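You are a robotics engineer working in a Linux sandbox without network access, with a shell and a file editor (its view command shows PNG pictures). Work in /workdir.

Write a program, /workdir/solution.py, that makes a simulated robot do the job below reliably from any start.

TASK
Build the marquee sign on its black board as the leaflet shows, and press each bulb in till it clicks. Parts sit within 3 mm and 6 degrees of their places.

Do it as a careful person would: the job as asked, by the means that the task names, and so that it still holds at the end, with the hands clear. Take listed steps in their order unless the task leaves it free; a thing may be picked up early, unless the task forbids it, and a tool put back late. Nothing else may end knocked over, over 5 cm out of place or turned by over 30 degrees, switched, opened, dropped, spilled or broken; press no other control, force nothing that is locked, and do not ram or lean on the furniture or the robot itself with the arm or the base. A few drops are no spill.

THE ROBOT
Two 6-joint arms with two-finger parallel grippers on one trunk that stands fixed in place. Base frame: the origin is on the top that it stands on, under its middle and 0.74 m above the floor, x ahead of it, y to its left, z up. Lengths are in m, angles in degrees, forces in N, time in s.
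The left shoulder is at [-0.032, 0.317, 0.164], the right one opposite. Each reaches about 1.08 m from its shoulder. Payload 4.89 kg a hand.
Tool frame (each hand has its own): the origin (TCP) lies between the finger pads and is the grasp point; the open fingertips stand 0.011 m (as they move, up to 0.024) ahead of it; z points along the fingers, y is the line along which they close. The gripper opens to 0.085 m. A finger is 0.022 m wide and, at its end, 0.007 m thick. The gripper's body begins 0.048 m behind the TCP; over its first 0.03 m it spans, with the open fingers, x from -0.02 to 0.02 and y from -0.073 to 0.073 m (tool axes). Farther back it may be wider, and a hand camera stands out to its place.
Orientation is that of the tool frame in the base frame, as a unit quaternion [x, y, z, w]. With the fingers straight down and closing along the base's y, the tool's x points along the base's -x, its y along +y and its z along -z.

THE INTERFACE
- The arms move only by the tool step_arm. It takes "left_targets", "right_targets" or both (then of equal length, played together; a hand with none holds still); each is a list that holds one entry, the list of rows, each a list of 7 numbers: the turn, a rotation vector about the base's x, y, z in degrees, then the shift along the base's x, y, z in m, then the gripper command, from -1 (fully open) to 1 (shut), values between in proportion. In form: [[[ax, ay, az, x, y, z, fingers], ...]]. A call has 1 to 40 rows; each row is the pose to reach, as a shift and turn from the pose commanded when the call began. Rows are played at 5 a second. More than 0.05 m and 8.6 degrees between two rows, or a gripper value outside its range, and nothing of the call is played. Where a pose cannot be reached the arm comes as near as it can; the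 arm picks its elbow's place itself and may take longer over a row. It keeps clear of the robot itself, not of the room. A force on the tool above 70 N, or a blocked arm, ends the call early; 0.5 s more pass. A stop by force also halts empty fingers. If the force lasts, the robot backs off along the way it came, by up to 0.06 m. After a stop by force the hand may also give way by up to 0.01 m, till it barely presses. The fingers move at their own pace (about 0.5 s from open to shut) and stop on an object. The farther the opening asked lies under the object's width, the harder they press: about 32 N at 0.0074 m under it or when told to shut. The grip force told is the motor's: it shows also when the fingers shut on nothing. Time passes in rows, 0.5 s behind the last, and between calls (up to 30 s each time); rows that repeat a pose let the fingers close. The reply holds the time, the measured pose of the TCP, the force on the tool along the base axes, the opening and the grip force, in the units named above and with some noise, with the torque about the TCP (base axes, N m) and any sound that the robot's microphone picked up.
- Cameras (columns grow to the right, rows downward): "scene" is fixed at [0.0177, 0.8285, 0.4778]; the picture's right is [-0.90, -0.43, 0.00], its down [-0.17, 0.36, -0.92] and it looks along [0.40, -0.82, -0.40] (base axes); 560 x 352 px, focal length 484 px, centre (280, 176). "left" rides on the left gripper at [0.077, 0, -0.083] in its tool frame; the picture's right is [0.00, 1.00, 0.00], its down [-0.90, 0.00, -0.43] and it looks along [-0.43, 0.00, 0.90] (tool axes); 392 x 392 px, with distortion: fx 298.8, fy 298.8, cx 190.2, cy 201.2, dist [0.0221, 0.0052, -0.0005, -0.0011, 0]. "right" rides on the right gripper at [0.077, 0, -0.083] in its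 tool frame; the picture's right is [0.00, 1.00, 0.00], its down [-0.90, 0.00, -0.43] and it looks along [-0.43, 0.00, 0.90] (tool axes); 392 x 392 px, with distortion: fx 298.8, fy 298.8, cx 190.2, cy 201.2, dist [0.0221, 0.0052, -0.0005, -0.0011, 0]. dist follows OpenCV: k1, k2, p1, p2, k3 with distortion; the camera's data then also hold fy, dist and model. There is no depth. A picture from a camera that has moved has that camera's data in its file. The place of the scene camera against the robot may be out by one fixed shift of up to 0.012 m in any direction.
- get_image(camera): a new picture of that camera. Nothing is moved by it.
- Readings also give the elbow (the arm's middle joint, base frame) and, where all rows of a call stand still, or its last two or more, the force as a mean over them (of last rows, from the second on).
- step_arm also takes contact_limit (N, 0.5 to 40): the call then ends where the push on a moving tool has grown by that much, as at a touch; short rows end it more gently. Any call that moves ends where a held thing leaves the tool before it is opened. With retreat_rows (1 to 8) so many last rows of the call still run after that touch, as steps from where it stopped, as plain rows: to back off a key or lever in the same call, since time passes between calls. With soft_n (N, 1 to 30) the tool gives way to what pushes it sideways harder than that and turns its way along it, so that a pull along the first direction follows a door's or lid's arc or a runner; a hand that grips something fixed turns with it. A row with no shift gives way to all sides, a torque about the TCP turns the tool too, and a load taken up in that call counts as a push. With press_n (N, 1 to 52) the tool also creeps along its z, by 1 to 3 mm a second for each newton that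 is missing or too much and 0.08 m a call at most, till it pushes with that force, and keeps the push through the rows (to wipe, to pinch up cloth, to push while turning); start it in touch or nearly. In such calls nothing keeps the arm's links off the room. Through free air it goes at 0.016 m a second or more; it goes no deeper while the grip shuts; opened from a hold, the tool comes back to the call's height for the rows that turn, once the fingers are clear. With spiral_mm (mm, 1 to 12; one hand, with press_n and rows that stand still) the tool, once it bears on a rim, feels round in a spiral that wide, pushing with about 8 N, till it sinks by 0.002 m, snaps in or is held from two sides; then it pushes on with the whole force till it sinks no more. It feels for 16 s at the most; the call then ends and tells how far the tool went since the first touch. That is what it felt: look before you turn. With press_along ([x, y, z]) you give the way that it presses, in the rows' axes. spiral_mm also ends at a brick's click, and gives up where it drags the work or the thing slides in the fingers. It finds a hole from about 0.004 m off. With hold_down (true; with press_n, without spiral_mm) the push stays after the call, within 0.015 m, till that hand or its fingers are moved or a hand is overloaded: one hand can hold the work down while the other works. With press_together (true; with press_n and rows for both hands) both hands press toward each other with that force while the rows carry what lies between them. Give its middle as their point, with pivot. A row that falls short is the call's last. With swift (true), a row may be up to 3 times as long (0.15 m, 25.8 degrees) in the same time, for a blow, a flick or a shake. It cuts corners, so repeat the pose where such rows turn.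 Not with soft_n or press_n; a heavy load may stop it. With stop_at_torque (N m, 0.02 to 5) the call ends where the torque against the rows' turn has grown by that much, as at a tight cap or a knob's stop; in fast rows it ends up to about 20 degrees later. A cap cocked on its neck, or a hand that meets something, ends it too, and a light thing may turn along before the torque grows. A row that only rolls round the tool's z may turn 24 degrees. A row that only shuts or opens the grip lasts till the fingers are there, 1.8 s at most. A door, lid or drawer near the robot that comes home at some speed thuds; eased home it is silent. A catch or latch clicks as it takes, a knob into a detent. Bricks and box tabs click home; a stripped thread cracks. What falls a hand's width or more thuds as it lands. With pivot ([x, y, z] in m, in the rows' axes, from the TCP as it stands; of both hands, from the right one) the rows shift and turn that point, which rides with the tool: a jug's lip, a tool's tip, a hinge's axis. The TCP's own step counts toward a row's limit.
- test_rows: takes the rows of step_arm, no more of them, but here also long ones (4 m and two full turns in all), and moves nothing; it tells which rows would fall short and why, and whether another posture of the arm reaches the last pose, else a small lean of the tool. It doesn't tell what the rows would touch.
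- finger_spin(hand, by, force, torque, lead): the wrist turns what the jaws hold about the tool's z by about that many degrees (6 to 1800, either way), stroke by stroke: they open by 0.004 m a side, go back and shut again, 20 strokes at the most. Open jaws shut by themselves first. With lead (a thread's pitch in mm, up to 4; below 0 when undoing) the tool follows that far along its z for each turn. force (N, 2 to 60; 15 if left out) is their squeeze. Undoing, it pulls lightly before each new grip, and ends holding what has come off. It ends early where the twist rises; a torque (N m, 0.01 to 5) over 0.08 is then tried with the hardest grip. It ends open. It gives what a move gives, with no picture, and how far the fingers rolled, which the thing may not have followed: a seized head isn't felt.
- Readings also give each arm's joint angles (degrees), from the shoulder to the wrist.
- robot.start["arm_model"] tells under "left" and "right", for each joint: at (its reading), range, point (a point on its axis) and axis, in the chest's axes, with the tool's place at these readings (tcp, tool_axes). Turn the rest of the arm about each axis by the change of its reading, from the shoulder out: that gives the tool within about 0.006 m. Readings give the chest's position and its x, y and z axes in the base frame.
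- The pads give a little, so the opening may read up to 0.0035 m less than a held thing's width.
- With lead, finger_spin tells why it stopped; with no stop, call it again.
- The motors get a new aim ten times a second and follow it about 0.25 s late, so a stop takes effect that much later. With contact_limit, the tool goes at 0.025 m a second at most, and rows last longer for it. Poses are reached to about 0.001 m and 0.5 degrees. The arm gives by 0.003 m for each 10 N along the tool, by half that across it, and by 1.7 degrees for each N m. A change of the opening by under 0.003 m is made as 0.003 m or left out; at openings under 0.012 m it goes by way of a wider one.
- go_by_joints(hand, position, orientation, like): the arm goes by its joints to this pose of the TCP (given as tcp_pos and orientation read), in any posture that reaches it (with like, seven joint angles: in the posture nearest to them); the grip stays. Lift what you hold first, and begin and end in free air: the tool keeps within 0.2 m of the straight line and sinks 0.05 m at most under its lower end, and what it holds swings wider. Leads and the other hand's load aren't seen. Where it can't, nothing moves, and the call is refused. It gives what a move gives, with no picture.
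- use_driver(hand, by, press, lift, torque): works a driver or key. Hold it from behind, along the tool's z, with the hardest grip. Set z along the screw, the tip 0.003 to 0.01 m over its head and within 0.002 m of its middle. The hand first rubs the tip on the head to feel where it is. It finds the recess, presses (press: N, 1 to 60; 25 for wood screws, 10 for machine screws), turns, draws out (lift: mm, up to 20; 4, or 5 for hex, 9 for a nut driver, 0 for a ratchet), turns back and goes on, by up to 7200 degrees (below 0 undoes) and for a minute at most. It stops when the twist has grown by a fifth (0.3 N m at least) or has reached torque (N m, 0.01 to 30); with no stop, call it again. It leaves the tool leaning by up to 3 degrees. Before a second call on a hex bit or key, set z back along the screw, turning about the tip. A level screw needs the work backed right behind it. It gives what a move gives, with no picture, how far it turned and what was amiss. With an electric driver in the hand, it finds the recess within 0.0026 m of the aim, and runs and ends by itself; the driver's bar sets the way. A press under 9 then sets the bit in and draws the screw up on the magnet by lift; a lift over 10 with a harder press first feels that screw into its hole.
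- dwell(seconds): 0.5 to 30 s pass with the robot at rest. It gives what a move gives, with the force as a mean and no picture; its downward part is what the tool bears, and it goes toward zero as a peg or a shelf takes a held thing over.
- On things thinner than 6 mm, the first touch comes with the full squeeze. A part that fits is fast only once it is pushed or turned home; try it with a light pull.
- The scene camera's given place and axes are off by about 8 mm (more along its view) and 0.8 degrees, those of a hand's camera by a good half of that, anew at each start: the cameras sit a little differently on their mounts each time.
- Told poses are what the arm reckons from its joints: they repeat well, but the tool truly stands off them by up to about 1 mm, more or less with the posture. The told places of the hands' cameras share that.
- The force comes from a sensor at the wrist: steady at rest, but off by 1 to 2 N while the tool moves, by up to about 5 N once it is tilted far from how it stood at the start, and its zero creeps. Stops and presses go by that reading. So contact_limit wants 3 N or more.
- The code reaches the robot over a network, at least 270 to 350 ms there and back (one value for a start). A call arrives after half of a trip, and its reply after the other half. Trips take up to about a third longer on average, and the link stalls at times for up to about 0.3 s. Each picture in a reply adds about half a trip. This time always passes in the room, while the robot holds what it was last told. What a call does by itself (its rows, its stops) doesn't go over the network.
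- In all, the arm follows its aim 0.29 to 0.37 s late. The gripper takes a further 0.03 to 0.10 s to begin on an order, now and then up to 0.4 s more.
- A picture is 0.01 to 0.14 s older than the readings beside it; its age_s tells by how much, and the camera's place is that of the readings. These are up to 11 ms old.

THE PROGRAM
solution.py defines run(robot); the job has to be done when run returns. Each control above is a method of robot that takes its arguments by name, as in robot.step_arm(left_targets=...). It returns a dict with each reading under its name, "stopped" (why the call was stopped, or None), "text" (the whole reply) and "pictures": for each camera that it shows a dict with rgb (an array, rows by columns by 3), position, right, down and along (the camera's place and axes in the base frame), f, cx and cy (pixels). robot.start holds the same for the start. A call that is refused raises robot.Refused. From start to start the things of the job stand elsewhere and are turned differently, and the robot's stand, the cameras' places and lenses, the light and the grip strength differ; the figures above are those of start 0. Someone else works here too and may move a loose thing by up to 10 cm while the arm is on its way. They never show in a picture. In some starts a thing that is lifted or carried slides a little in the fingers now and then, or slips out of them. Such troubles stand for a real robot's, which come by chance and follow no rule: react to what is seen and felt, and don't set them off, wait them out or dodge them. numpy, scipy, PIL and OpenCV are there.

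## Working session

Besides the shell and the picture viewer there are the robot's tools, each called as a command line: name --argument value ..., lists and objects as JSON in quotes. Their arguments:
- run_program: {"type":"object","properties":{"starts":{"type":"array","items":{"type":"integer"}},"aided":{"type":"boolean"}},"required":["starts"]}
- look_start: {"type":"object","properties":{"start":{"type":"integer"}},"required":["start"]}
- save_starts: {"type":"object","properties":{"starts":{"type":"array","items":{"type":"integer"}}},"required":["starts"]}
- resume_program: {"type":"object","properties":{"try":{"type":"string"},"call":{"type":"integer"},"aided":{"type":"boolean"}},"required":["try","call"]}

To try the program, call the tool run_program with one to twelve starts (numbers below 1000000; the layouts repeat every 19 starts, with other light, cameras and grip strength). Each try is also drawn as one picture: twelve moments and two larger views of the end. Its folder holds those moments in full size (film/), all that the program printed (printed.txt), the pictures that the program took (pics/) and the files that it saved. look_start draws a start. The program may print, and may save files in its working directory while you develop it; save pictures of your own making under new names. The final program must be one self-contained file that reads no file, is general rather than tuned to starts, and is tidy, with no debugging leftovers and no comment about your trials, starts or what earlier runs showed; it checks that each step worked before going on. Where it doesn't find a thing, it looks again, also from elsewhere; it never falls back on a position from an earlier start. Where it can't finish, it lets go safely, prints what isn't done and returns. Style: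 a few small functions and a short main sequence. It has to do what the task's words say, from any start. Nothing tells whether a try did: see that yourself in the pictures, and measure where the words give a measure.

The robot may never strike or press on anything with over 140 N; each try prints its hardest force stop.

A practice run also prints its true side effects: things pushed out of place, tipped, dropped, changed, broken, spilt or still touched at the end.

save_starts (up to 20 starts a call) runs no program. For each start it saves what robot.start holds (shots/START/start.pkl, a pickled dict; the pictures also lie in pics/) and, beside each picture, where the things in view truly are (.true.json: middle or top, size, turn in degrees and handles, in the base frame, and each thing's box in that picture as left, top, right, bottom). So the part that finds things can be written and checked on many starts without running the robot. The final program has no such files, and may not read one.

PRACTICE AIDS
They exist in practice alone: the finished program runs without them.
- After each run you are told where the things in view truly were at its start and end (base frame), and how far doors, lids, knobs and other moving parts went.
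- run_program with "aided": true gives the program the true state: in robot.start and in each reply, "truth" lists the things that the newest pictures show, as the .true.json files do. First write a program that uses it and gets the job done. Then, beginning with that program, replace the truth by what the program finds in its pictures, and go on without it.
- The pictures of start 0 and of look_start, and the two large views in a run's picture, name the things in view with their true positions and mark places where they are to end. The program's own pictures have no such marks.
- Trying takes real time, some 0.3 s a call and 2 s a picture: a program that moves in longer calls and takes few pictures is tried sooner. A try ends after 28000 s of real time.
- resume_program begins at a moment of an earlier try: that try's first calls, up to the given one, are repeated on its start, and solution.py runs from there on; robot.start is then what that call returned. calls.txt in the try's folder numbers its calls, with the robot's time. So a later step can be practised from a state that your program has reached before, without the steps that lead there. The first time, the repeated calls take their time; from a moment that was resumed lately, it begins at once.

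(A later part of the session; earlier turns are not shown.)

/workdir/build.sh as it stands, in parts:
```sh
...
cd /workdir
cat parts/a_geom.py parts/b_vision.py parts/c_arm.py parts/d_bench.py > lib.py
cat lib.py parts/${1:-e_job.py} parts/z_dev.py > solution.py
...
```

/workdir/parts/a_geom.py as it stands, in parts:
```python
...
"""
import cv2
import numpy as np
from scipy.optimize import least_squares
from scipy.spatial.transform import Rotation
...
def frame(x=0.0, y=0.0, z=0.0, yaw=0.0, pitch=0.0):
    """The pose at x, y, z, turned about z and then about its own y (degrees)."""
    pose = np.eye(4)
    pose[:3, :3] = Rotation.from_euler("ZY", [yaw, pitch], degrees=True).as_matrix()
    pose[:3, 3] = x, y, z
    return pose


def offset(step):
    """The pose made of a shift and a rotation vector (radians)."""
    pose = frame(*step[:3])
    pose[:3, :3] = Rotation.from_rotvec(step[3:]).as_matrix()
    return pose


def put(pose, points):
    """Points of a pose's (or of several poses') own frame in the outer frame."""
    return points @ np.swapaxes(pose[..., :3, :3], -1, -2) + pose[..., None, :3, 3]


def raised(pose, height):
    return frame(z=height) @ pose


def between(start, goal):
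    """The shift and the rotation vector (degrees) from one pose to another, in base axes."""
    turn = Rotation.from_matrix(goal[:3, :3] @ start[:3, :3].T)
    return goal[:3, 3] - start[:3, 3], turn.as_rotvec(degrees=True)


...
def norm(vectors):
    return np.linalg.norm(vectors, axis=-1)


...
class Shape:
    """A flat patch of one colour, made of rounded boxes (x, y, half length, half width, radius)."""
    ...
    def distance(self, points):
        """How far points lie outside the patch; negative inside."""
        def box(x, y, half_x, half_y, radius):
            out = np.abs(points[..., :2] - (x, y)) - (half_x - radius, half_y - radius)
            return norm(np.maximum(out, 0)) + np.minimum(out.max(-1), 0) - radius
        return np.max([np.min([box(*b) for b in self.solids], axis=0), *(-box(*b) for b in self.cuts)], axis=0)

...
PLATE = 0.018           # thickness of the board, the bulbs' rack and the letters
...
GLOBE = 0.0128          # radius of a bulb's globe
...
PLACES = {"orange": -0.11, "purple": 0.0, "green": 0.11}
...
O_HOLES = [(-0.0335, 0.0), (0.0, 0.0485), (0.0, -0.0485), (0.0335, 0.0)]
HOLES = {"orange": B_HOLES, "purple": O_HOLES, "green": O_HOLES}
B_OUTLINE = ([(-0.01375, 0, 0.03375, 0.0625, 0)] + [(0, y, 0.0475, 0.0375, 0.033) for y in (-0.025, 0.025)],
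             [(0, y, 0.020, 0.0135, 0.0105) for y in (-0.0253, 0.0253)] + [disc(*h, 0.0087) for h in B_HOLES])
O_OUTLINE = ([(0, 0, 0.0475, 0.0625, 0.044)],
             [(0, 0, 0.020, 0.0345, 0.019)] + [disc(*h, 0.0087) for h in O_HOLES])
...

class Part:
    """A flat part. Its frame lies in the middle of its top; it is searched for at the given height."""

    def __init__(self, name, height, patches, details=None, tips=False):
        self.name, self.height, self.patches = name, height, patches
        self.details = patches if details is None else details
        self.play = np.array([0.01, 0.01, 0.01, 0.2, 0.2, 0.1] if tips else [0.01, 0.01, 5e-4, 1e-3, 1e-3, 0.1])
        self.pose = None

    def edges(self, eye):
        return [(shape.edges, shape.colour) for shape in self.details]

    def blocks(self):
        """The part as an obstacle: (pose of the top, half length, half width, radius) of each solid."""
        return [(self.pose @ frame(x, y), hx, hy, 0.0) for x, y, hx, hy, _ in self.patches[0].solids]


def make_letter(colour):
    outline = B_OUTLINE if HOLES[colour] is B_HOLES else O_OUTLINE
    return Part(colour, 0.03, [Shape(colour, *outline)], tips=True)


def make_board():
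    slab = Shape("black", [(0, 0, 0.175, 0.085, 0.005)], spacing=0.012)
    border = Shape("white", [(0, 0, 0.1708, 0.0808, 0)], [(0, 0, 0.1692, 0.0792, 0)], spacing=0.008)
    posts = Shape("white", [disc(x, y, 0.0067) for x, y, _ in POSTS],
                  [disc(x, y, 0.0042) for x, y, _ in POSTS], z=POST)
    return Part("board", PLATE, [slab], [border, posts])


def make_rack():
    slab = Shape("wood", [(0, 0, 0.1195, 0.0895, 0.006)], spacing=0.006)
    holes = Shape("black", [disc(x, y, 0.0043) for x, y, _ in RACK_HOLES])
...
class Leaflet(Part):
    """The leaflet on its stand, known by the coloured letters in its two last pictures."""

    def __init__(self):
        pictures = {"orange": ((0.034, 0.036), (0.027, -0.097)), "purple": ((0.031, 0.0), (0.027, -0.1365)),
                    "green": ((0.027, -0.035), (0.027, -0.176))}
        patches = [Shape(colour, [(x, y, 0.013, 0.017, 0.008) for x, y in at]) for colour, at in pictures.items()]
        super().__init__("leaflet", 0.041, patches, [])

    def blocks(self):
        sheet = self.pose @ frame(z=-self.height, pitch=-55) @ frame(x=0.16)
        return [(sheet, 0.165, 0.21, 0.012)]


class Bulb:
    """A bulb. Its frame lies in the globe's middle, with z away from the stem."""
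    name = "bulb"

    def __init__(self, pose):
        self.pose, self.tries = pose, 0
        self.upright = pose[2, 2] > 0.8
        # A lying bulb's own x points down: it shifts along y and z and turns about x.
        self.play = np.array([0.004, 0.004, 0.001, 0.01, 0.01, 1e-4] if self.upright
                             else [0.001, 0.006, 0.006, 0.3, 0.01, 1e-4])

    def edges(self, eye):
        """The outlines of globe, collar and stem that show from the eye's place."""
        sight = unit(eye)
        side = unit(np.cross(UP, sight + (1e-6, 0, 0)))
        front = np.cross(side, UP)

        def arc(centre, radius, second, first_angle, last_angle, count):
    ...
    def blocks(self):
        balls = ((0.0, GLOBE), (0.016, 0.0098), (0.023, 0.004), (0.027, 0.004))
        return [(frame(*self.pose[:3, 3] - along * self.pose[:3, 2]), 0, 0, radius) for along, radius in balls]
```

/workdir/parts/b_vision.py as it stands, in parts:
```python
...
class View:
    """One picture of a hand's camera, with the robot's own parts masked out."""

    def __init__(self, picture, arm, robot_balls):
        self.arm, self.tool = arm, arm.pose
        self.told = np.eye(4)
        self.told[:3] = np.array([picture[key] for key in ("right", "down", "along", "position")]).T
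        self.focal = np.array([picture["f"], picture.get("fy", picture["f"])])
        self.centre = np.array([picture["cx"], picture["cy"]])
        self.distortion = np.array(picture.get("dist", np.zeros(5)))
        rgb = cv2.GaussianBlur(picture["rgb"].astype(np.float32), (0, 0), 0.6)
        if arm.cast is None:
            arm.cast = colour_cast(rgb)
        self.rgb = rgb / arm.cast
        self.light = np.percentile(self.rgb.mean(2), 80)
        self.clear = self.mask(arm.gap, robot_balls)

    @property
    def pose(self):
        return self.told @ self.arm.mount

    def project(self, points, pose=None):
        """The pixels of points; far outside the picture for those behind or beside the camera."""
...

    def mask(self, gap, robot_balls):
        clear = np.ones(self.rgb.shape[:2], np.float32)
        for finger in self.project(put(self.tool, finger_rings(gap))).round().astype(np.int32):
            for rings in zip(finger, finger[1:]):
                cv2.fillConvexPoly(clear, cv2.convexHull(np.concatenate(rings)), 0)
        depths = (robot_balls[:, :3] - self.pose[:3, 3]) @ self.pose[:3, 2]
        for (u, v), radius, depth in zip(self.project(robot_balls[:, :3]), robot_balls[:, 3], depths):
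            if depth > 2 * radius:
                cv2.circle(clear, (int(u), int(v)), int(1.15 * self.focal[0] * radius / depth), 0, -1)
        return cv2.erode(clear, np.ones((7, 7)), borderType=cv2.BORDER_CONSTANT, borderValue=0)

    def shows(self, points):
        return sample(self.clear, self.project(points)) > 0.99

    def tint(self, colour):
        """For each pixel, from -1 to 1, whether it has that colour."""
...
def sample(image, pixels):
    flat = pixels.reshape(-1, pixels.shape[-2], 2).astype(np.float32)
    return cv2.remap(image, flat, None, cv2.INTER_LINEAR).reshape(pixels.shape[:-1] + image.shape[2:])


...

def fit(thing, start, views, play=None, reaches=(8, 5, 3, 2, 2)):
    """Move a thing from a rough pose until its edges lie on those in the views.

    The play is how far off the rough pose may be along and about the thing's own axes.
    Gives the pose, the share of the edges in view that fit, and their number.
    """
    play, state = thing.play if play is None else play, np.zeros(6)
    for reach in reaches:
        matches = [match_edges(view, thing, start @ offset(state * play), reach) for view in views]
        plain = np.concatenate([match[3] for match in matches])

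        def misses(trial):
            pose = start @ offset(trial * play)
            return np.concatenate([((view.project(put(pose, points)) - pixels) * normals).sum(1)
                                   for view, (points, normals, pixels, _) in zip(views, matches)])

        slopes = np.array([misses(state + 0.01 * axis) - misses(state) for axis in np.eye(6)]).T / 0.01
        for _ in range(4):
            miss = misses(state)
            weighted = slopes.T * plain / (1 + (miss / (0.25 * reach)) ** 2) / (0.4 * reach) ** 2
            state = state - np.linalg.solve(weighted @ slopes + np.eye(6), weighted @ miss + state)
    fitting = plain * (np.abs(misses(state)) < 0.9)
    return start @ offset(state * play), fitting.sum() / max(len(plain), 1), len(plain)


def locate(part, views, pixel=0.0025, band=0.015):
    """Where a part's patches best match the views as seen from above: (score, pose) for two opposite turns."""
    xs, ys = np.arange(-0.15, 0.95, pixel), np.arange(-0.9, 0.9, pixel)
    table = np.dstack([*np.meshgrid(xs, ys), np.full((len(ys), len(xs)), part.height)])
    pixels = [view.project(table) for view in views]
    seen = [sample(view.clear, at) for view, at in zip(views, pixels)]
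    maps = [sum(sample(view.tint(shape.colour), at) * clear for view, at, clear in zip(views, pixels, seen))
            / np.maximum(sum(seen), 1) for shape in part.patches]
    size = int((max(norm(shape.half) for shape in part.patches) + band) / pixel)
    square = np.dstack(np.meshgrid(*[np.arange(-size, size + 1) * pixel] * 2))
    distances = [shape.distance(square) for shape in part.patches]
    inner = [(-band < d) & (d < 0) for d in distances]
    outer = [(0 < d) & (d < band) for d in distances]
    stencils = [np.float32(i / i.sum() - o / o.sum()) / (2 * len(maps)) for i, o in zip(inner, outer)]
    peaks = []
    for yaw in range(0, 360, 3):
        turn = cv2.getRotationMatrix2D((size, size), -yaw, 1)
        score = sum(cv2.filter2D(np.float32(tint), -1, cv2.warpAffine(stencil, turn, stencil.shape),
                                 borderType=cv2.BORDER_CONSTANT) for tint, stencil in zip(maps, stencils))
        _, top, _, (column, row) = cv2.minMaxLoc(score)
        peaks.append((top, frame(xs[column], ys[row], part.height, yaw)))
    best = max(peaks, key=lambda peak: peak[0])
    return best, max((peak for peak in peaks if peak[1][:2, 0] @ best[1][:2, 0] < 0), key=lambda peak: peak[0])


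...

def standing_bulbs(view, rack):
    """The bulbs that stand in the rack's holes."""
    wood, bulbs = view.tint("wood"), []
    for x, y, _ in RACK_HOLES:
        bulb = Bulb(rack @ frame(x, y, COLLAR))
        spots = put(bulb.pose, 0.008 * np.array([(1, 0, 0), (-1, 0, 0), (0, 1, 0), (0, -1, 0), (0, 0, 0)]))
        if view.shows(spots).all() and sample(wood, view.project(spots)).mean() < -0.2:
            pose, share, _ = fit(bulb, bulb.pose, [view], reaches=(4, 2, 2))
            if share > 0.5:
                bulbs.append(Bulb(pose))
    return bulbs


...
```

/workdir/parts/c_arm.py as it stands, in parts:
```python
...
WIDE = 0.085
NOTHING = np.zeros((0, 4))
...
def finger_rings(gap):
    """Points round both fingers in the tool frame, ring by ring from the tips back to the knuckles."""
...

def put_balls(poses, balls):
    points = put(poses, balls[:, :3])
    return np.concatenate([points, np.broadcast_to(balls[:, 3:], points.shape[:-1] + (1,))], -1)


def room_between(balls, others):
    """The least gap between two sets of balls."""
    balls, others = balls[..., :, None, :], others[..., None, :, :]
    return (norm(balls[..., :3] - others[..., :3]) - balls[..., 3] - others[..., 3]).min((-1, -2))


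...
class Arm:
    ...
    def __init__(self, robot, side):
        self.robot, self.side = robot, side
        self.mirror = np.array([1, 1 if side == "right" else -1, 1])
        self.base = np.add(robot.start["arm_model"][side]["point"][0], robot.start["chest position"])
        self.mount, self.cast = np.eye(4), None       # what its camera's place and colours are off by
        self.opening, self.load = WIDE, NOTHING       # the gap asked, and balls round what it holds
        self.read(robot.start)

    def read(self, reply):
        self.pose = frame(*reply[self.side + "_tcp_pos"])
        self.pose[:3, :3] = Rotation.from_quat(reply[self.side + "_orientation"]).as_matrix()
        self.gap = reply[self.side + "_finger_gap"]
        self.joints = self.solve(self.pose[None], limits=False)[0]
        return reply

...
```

View /workdir/tmp/v.png

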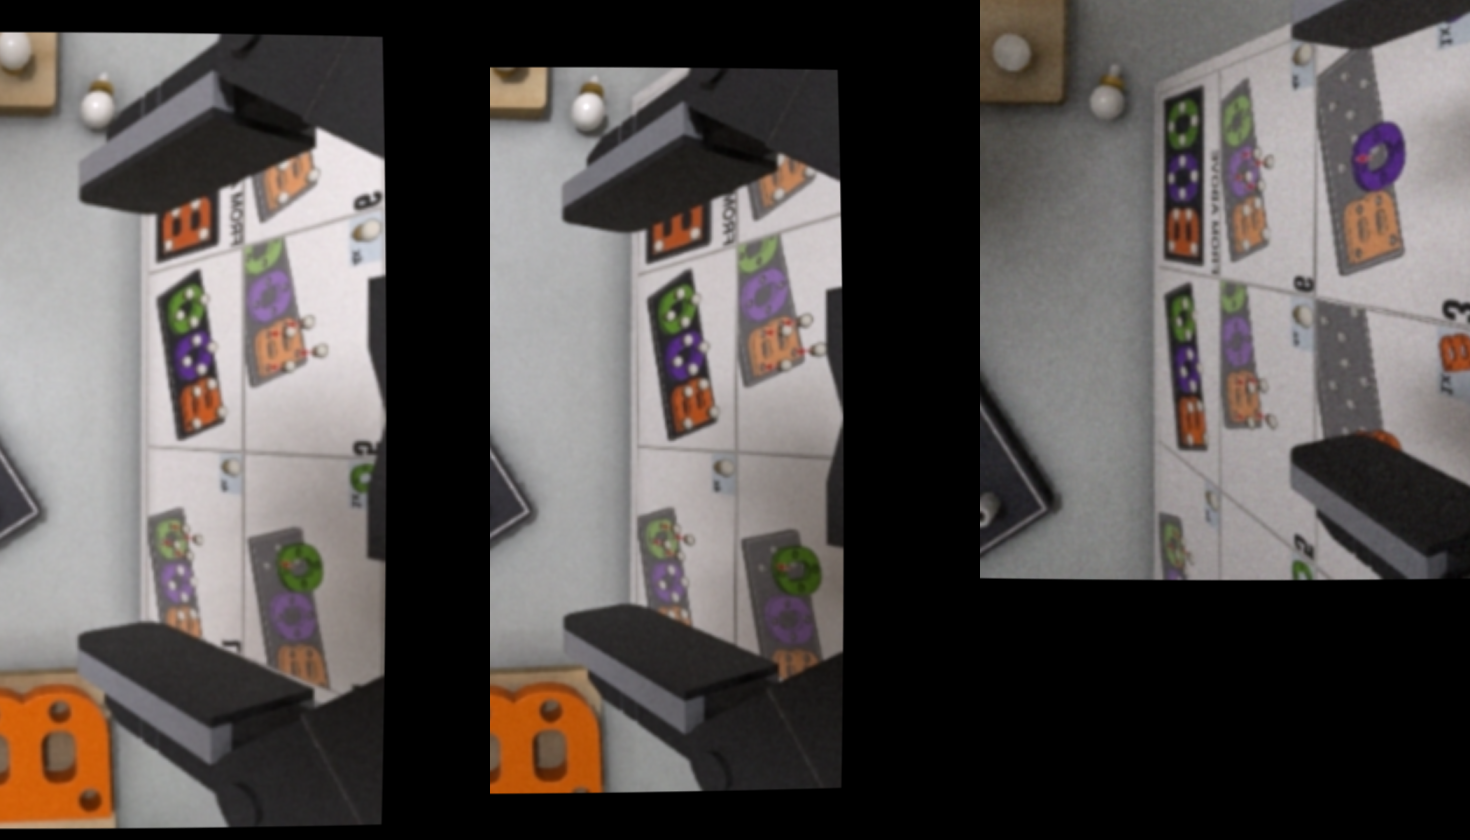

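```bash
cd /workdir && python3 - <<'EOF'
import re
p='parts/a_geom.py'; s=open(p).read()
s=s.replace('''import cv2
import numpy as np
''','''import copy
from collections import namedtuple

import cv2
import numpy as np
''')
s=s.replace('''def between(start, goal):''','''def flattened(pose, height):
    """The level pose at that height which is nearest to a pose."""
    return frame(*pose[:2, 3], height, bearing(pose[:2, 0]))


def bearing(vector):
    return np.degrees(np.arctan2(vector[1], vector[0]))


def between(start, goal):''')
a=s.index('class Part:'); b=s.index('def make_letter')
s=s[:a]+'''class Part:
    """A flat part. Its frame lies in the middle of its top; it is searched for at the given height."""
    turns, likeness = range(0, 180, 3), 0.4       # the turns at which it is searched for, and the score it needs

    def __init__(self, name, height, patches, details):
        self.name, self.height, self.patches, self.details = name, height, patches, details
        self.play = np.array([0.01, 0.01, 5e-4, 1e-3, 1e-3, 0.1])
        self.pose = None

    def edges(self, eye):
        return [(shape.edges, shape.colour) for shape in self.details]

    def blocks(self):
        """The part as an obstacle: (pose of the top, half length, half width, radius) of each solid."""
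        return [(self.pose @ frame(x, y), hx, hy, 0.0) for x, y, hx, hy, _ in self.patches[0].solids]


class Letter(Part):
    turns = range(0, 360, 4)
    slip = np.array([0.004, 0.004, 0.003, 0.08, 0.08, 0.08])      # its play in the fingers
    balls = np.array([(x, y, -PLATE / 2, 0.015) for x in np.linspace(-0.038, 0.038, 5)
                      for y in np.linspace(-0.053, 0.053, 6)])

    def __init__(self, colour):
        self.round = HOLES[colour] is O_HOLES
        shape = Shape(colour, *(O_OUTLINE if self.round else B_OUTLINE))
        super().__init__(colour + " letter", 0.03, [shape], [shape])
        self.play = np.array([0.01, 0.01, 0.01, 0.2, 0.2, 0.1])
        self.homes = np.array([frame(PLACES[colour], 0, PLATE, yaw) for yaw in (0, 180)[:1 + self.round]])


'''+s[s.index('def make_board'):]
s=s.replace('''    """The leaflet on its stand, known by the coloured letters in its two last pictures."""
''','''    """The leaflet on its stand, which faces the robot, known by the coloured letters in its two last pictures."""
    turns, likeness = range(-45, 46, 3), 0.28
''')
s=s.replace('''    name = "bulb"

    def __init__(self, pose):
        self.pose, self.tries = pose, 0
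        self.upright = pose[2, 2] > 0.8
''','''    name = "bulb"
    slip = np.array([0.002, 0.002, 0.002, 0.1, 0.1, 1e-4])
    balls = np.array([(0, 0, 0, GLOBE), (0, 0, -0.016, 0.0098), (0, 0, -0.023, 0.004), (0, 0, -0.027, 0.004)])

    def __init__(self, pose):
        self.pose, self.tries = pose, 0
        self.upright = pose[2, 2] > 0.8       # it stands in a hole, which hides its stem
''')
a=s.index('        balls = ((0.0, GLOBE)')
s=s[:a]+'''        return [(frame(*ball[:3]), 0.0, 0.0, ball[3]) for ball in put_balls(self.pose, self.balls)]


'''
s=s.replace('''def raised(pose, height):''','''def put_balls(poses, balls):
    """The same for balls, which are rows of x, y, z and radius."""
    points = put(poses, balls[:, :3])
    return np.concatenate([points, np.broadcast_to(balls[:, 3:], points.shape[:-1] + (1,))], -1)


def raised(pose, height):''')
open(p,'w').write(s)

p='parts/b_vision.py'; s=open(p).read()
s=s.replace('''        self.clear = self.mask(arm.gap, robot_balls)
''','''        self.clear = np.ones(rgb.shape[:2], np.float32)
        for finger in self.project(put(arm.pose, finger_rings(arm.gap))).round().astype(np.int32):
            for rings in zip(finger, finger[1:]):
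                cv2.fillConvexPoly(self.clear, cv2.convexHull(np.concatenate(rings)), 0)
        self.clear = cv2.erode(self.clear, np.ones((7, 7)), borderType=cv2.BORDER_CONSTANT, borderValue=0)
''')
s=s.replace('''    """One picture of a hand's camera, with the robot's own parts masked out."""

    def __init__(self, picture, arm, robot_balls):
        self.arm, self.tool = arm, arm.pose
        self.told = np.eye(4)
''','''    """One picture of a hand's camera, with the fingers masked out."""

    def __init__(self, picture, arm):
        self.arm, self.told = arm, np.eye(4)
''')
a=s.index('    def mask(self'); b=s.index('    def shows(self')
s=s[:a]+'''    def without(self, balls):
        """This view with what lies in or behind the balls masked out."""
        view = copy.copy(self)
        view.clear = self.clear.copy()
        depths = (balls[:, :3] - self.pose[:3, 3]) @ self.pose[:3, 2]
        for (u, v), radius, depth in zip(self.project(balls[:, :3]), balls[:, 3], depths):
            if depth > 2 * radius:
                cv2.circle(view.clear, (int(u), int(v)), int(3 + 1.15 * self.focal[0] * radius / depth), 0, -1)
        return view

'''+s[b:]
s=s.replace('''    Gives the pose, the share of the edges in view that fit, and their number.''','''    Gives the pose and, for the last view, the share of the edges in it that fit and their number.''')
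s=s.replace('''    fitting = plain * (np.abs(misses(state)) < 0.9)
    return start @ offset(state * play), fitting.sum() / max(len(plain), 1), len(plain)
''','''    count = len(matches[-1][3])
    fitting = (plain * (np.abs(misses(state)) < 0.9))[len(plain) - count:]
    return Match(start @ offset(state * play), fitting.sum() / max(count, 1), count)
''')
s=s.replace('''def fit(thing''','''Match = namedtuple("Match", "pose share count")


def fit(thing''')
a=s.index('def locate('); b=s.index('def standing_bulbs')
s=s[:a]+'''def locate(part, views, pixel=0.003, band=0.015):
    """Where a part's patches best match the views as seen from above: the score and the pose."""
    xs, ys = np.arange(-0.1, 0.85, pixel), np.arange(-0.75, 0.75, pixel)
    table = np.dstack([*np.meshgrid(xs, ys), np.full((len(ys), len(xs)), part.height)])
    pixels = [view.project(table) for view in views]
    seen = [sample(view.clear, at) for view, at in zip(views, pixels)]
    maps = [sum(sample(view.tint(shape.colour), at) * clear for view, at, clear in zip(views, pixels, seen))
            / np.maximum(sum(seen), 1) for shape in part.patches]
    size = int((max(norm(shape.half) for shape in part.patches) + band) / pixel)
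    square = np.dstack(np.meshgrid(*[np.arange(-size, size + 1) * pixel] * 2))
    distances = [shape.distance(square) for shape in part.patches]
    inner = [(-band < d) & (d < 0) for d in distances]
    outer = [(0 < d) & (d < band) for d in distances]
    stencils = [np.float32(i / i.sum() - o / o.sum()) / (2 * len(maps)) for i, o in zip(inner, outer)]
    peaks = []
    for yaw in part.turns:
        turn = cv2.getRotationMatrix2D((size, size), -yaw, 1)
        score = sum(cv2.filter2D(np.float32(tint), -1, cv2.warpAffine(stencil, turn, stencil.shape),
                                 borderType=cv2.BORDER_CONSTANT) for tint, stencil in zip(maps, stencils))
        _, top, _, (column, row) = cv2.minMaxLoc(score)
        peaks.append((top, frame(xs[column], ys[row], part.height, yaw)))
    return max(peaks, key=lambda peak: peak[0])


def recognise(part, views, play=None):
    """A part's pose from views that may show it anywhere, or None."""
    score, rough = locate(part, views)
    if score < part.likeness or not part.details:
        return None if score < part.likeness else rough
    views = sorted(views, key=lambda view: view.shows(put(rough, part.patches[0].edges[:, 0])).sum())
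    best = max((fit(part, rough @ frame(yaw=yaw), views, play) for yaw in (0, 180)), key=lambda match: match.share)
    return best.pose if best.share > 0.4 and best.count > 60 else None


'''+s[b:]
open(p,'w').write(s)

p='parts/c_arm.py'; s=open(p).read()
a=s.index('def put_balls'); b=s.index('def room_between'); s=s[:a]+s[b:]
s=s.replace('''        self.opening, self.load = WIDE, NOTHING       # the gap asked, and balls round what it holds
        self.read(robot.start)
''','''        self.opening = WIDE                           # the gap that is asked of the fingers
        self.thing, self.held = None, None            # what it holds, and that thing's pose in the tool frame
        self.read(robot.start)

    @property
    def load(self):
        return put_balls(self.held, self.thing.balls) if self.thing else NOTHING
''')
open(p,'w').write(s)
EOF
grep -n "make_letter\|def look\b" -r parts; python3 -c "
import json;d=json.load(open('shots/5/pics/000_scene.true.json'));print(json.dumps(d)[:1500])"; ls shots/5/pics
```

```text
parts/d_bench.py:14:        self.letters = [make_letter(colour) for colour in PLACES]
parts/d_bench.py:85:    def look(self, arm):
{"time_s": 0.0, "things": [{"name": "marquee board", "centre": [0.269, 0.092, 0.019], "size": [0.35, 0.17, 0.037], "yaw": 164.0, "tilt": 0, "foot_top_z": [0.0, 0.037], "box": [201, 195, 242, 236]}, {"name": "marquee letter", "centre": [0.396, 0.324, 0.021], "size": [0.095, 0.125, 0.018], "yaw": -89.0, "tilt": 0, "foot_top_z": [0.012, 0.03]}, {"name": "marquee letter", "centre": [0.242, 0.322, 0.021], "size": [0.095, 0.125, 0.018], "yaw": -89.0, "tilt": 0, "foot_top_z": [0.012, 0.03], "box": [199, 163, 227, 185]}, {"name": "marquee letter", "centre": [0.442, 0.511, 0.018], "size": [0.095, 0.125, 0.018], "yaw": -119.0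, "tilt": 11, "foot_top_z": [-0.001, 0.037], "box": [220, 125, 249, 139]}, {"name": "globe bulb", "centre": [0.264, -0.176, 0.027], "size": [0.026, 0.024, 0.043], "yaw": -90.0, "tilt": 0, "foot_top_z": [0.006, 0.049], "box": [286, 250, 293, 259]}, {"name": "globe bulb", "centre": [0.264, -0.292, 0.027], "size": [0.026, 0.024, 0.043], "yaw": -90.0, "tilt": 0, "foot_top_z": [0.006, 0.049], "box": [306, 274, 313, 283]}, {"name": "globe bulb", "centre": [0.259, -0.119, 0.011], "size": [0.026, 0.024, 0.043], "yaw": -174.0, "tilt": 82, "foot_top_z": [-0.004, 0.026], "box": [274, 242, 283, 252]}, {"name": "globe bulb", "centre": [0.322, -0.234, 0.027], "size": [0.026, 0.024, 0.043], "yaw": -90.0, "tilt": 0, "foot_top_z": [0.006, 0.049], "box": [309, 254, 317, 263]}, {"name": "globe bulb", "centre": [0.322, -0.292, 0.027], "size": [0.026, 0.024, 0.043], "yaw": -90.0, "tilt
000_left.json
000_left.png
000_left.true.json
000_right.json
000_right.png
000_right.true.json
000_scene.json
000_scene.png
000_scene.true.json
```

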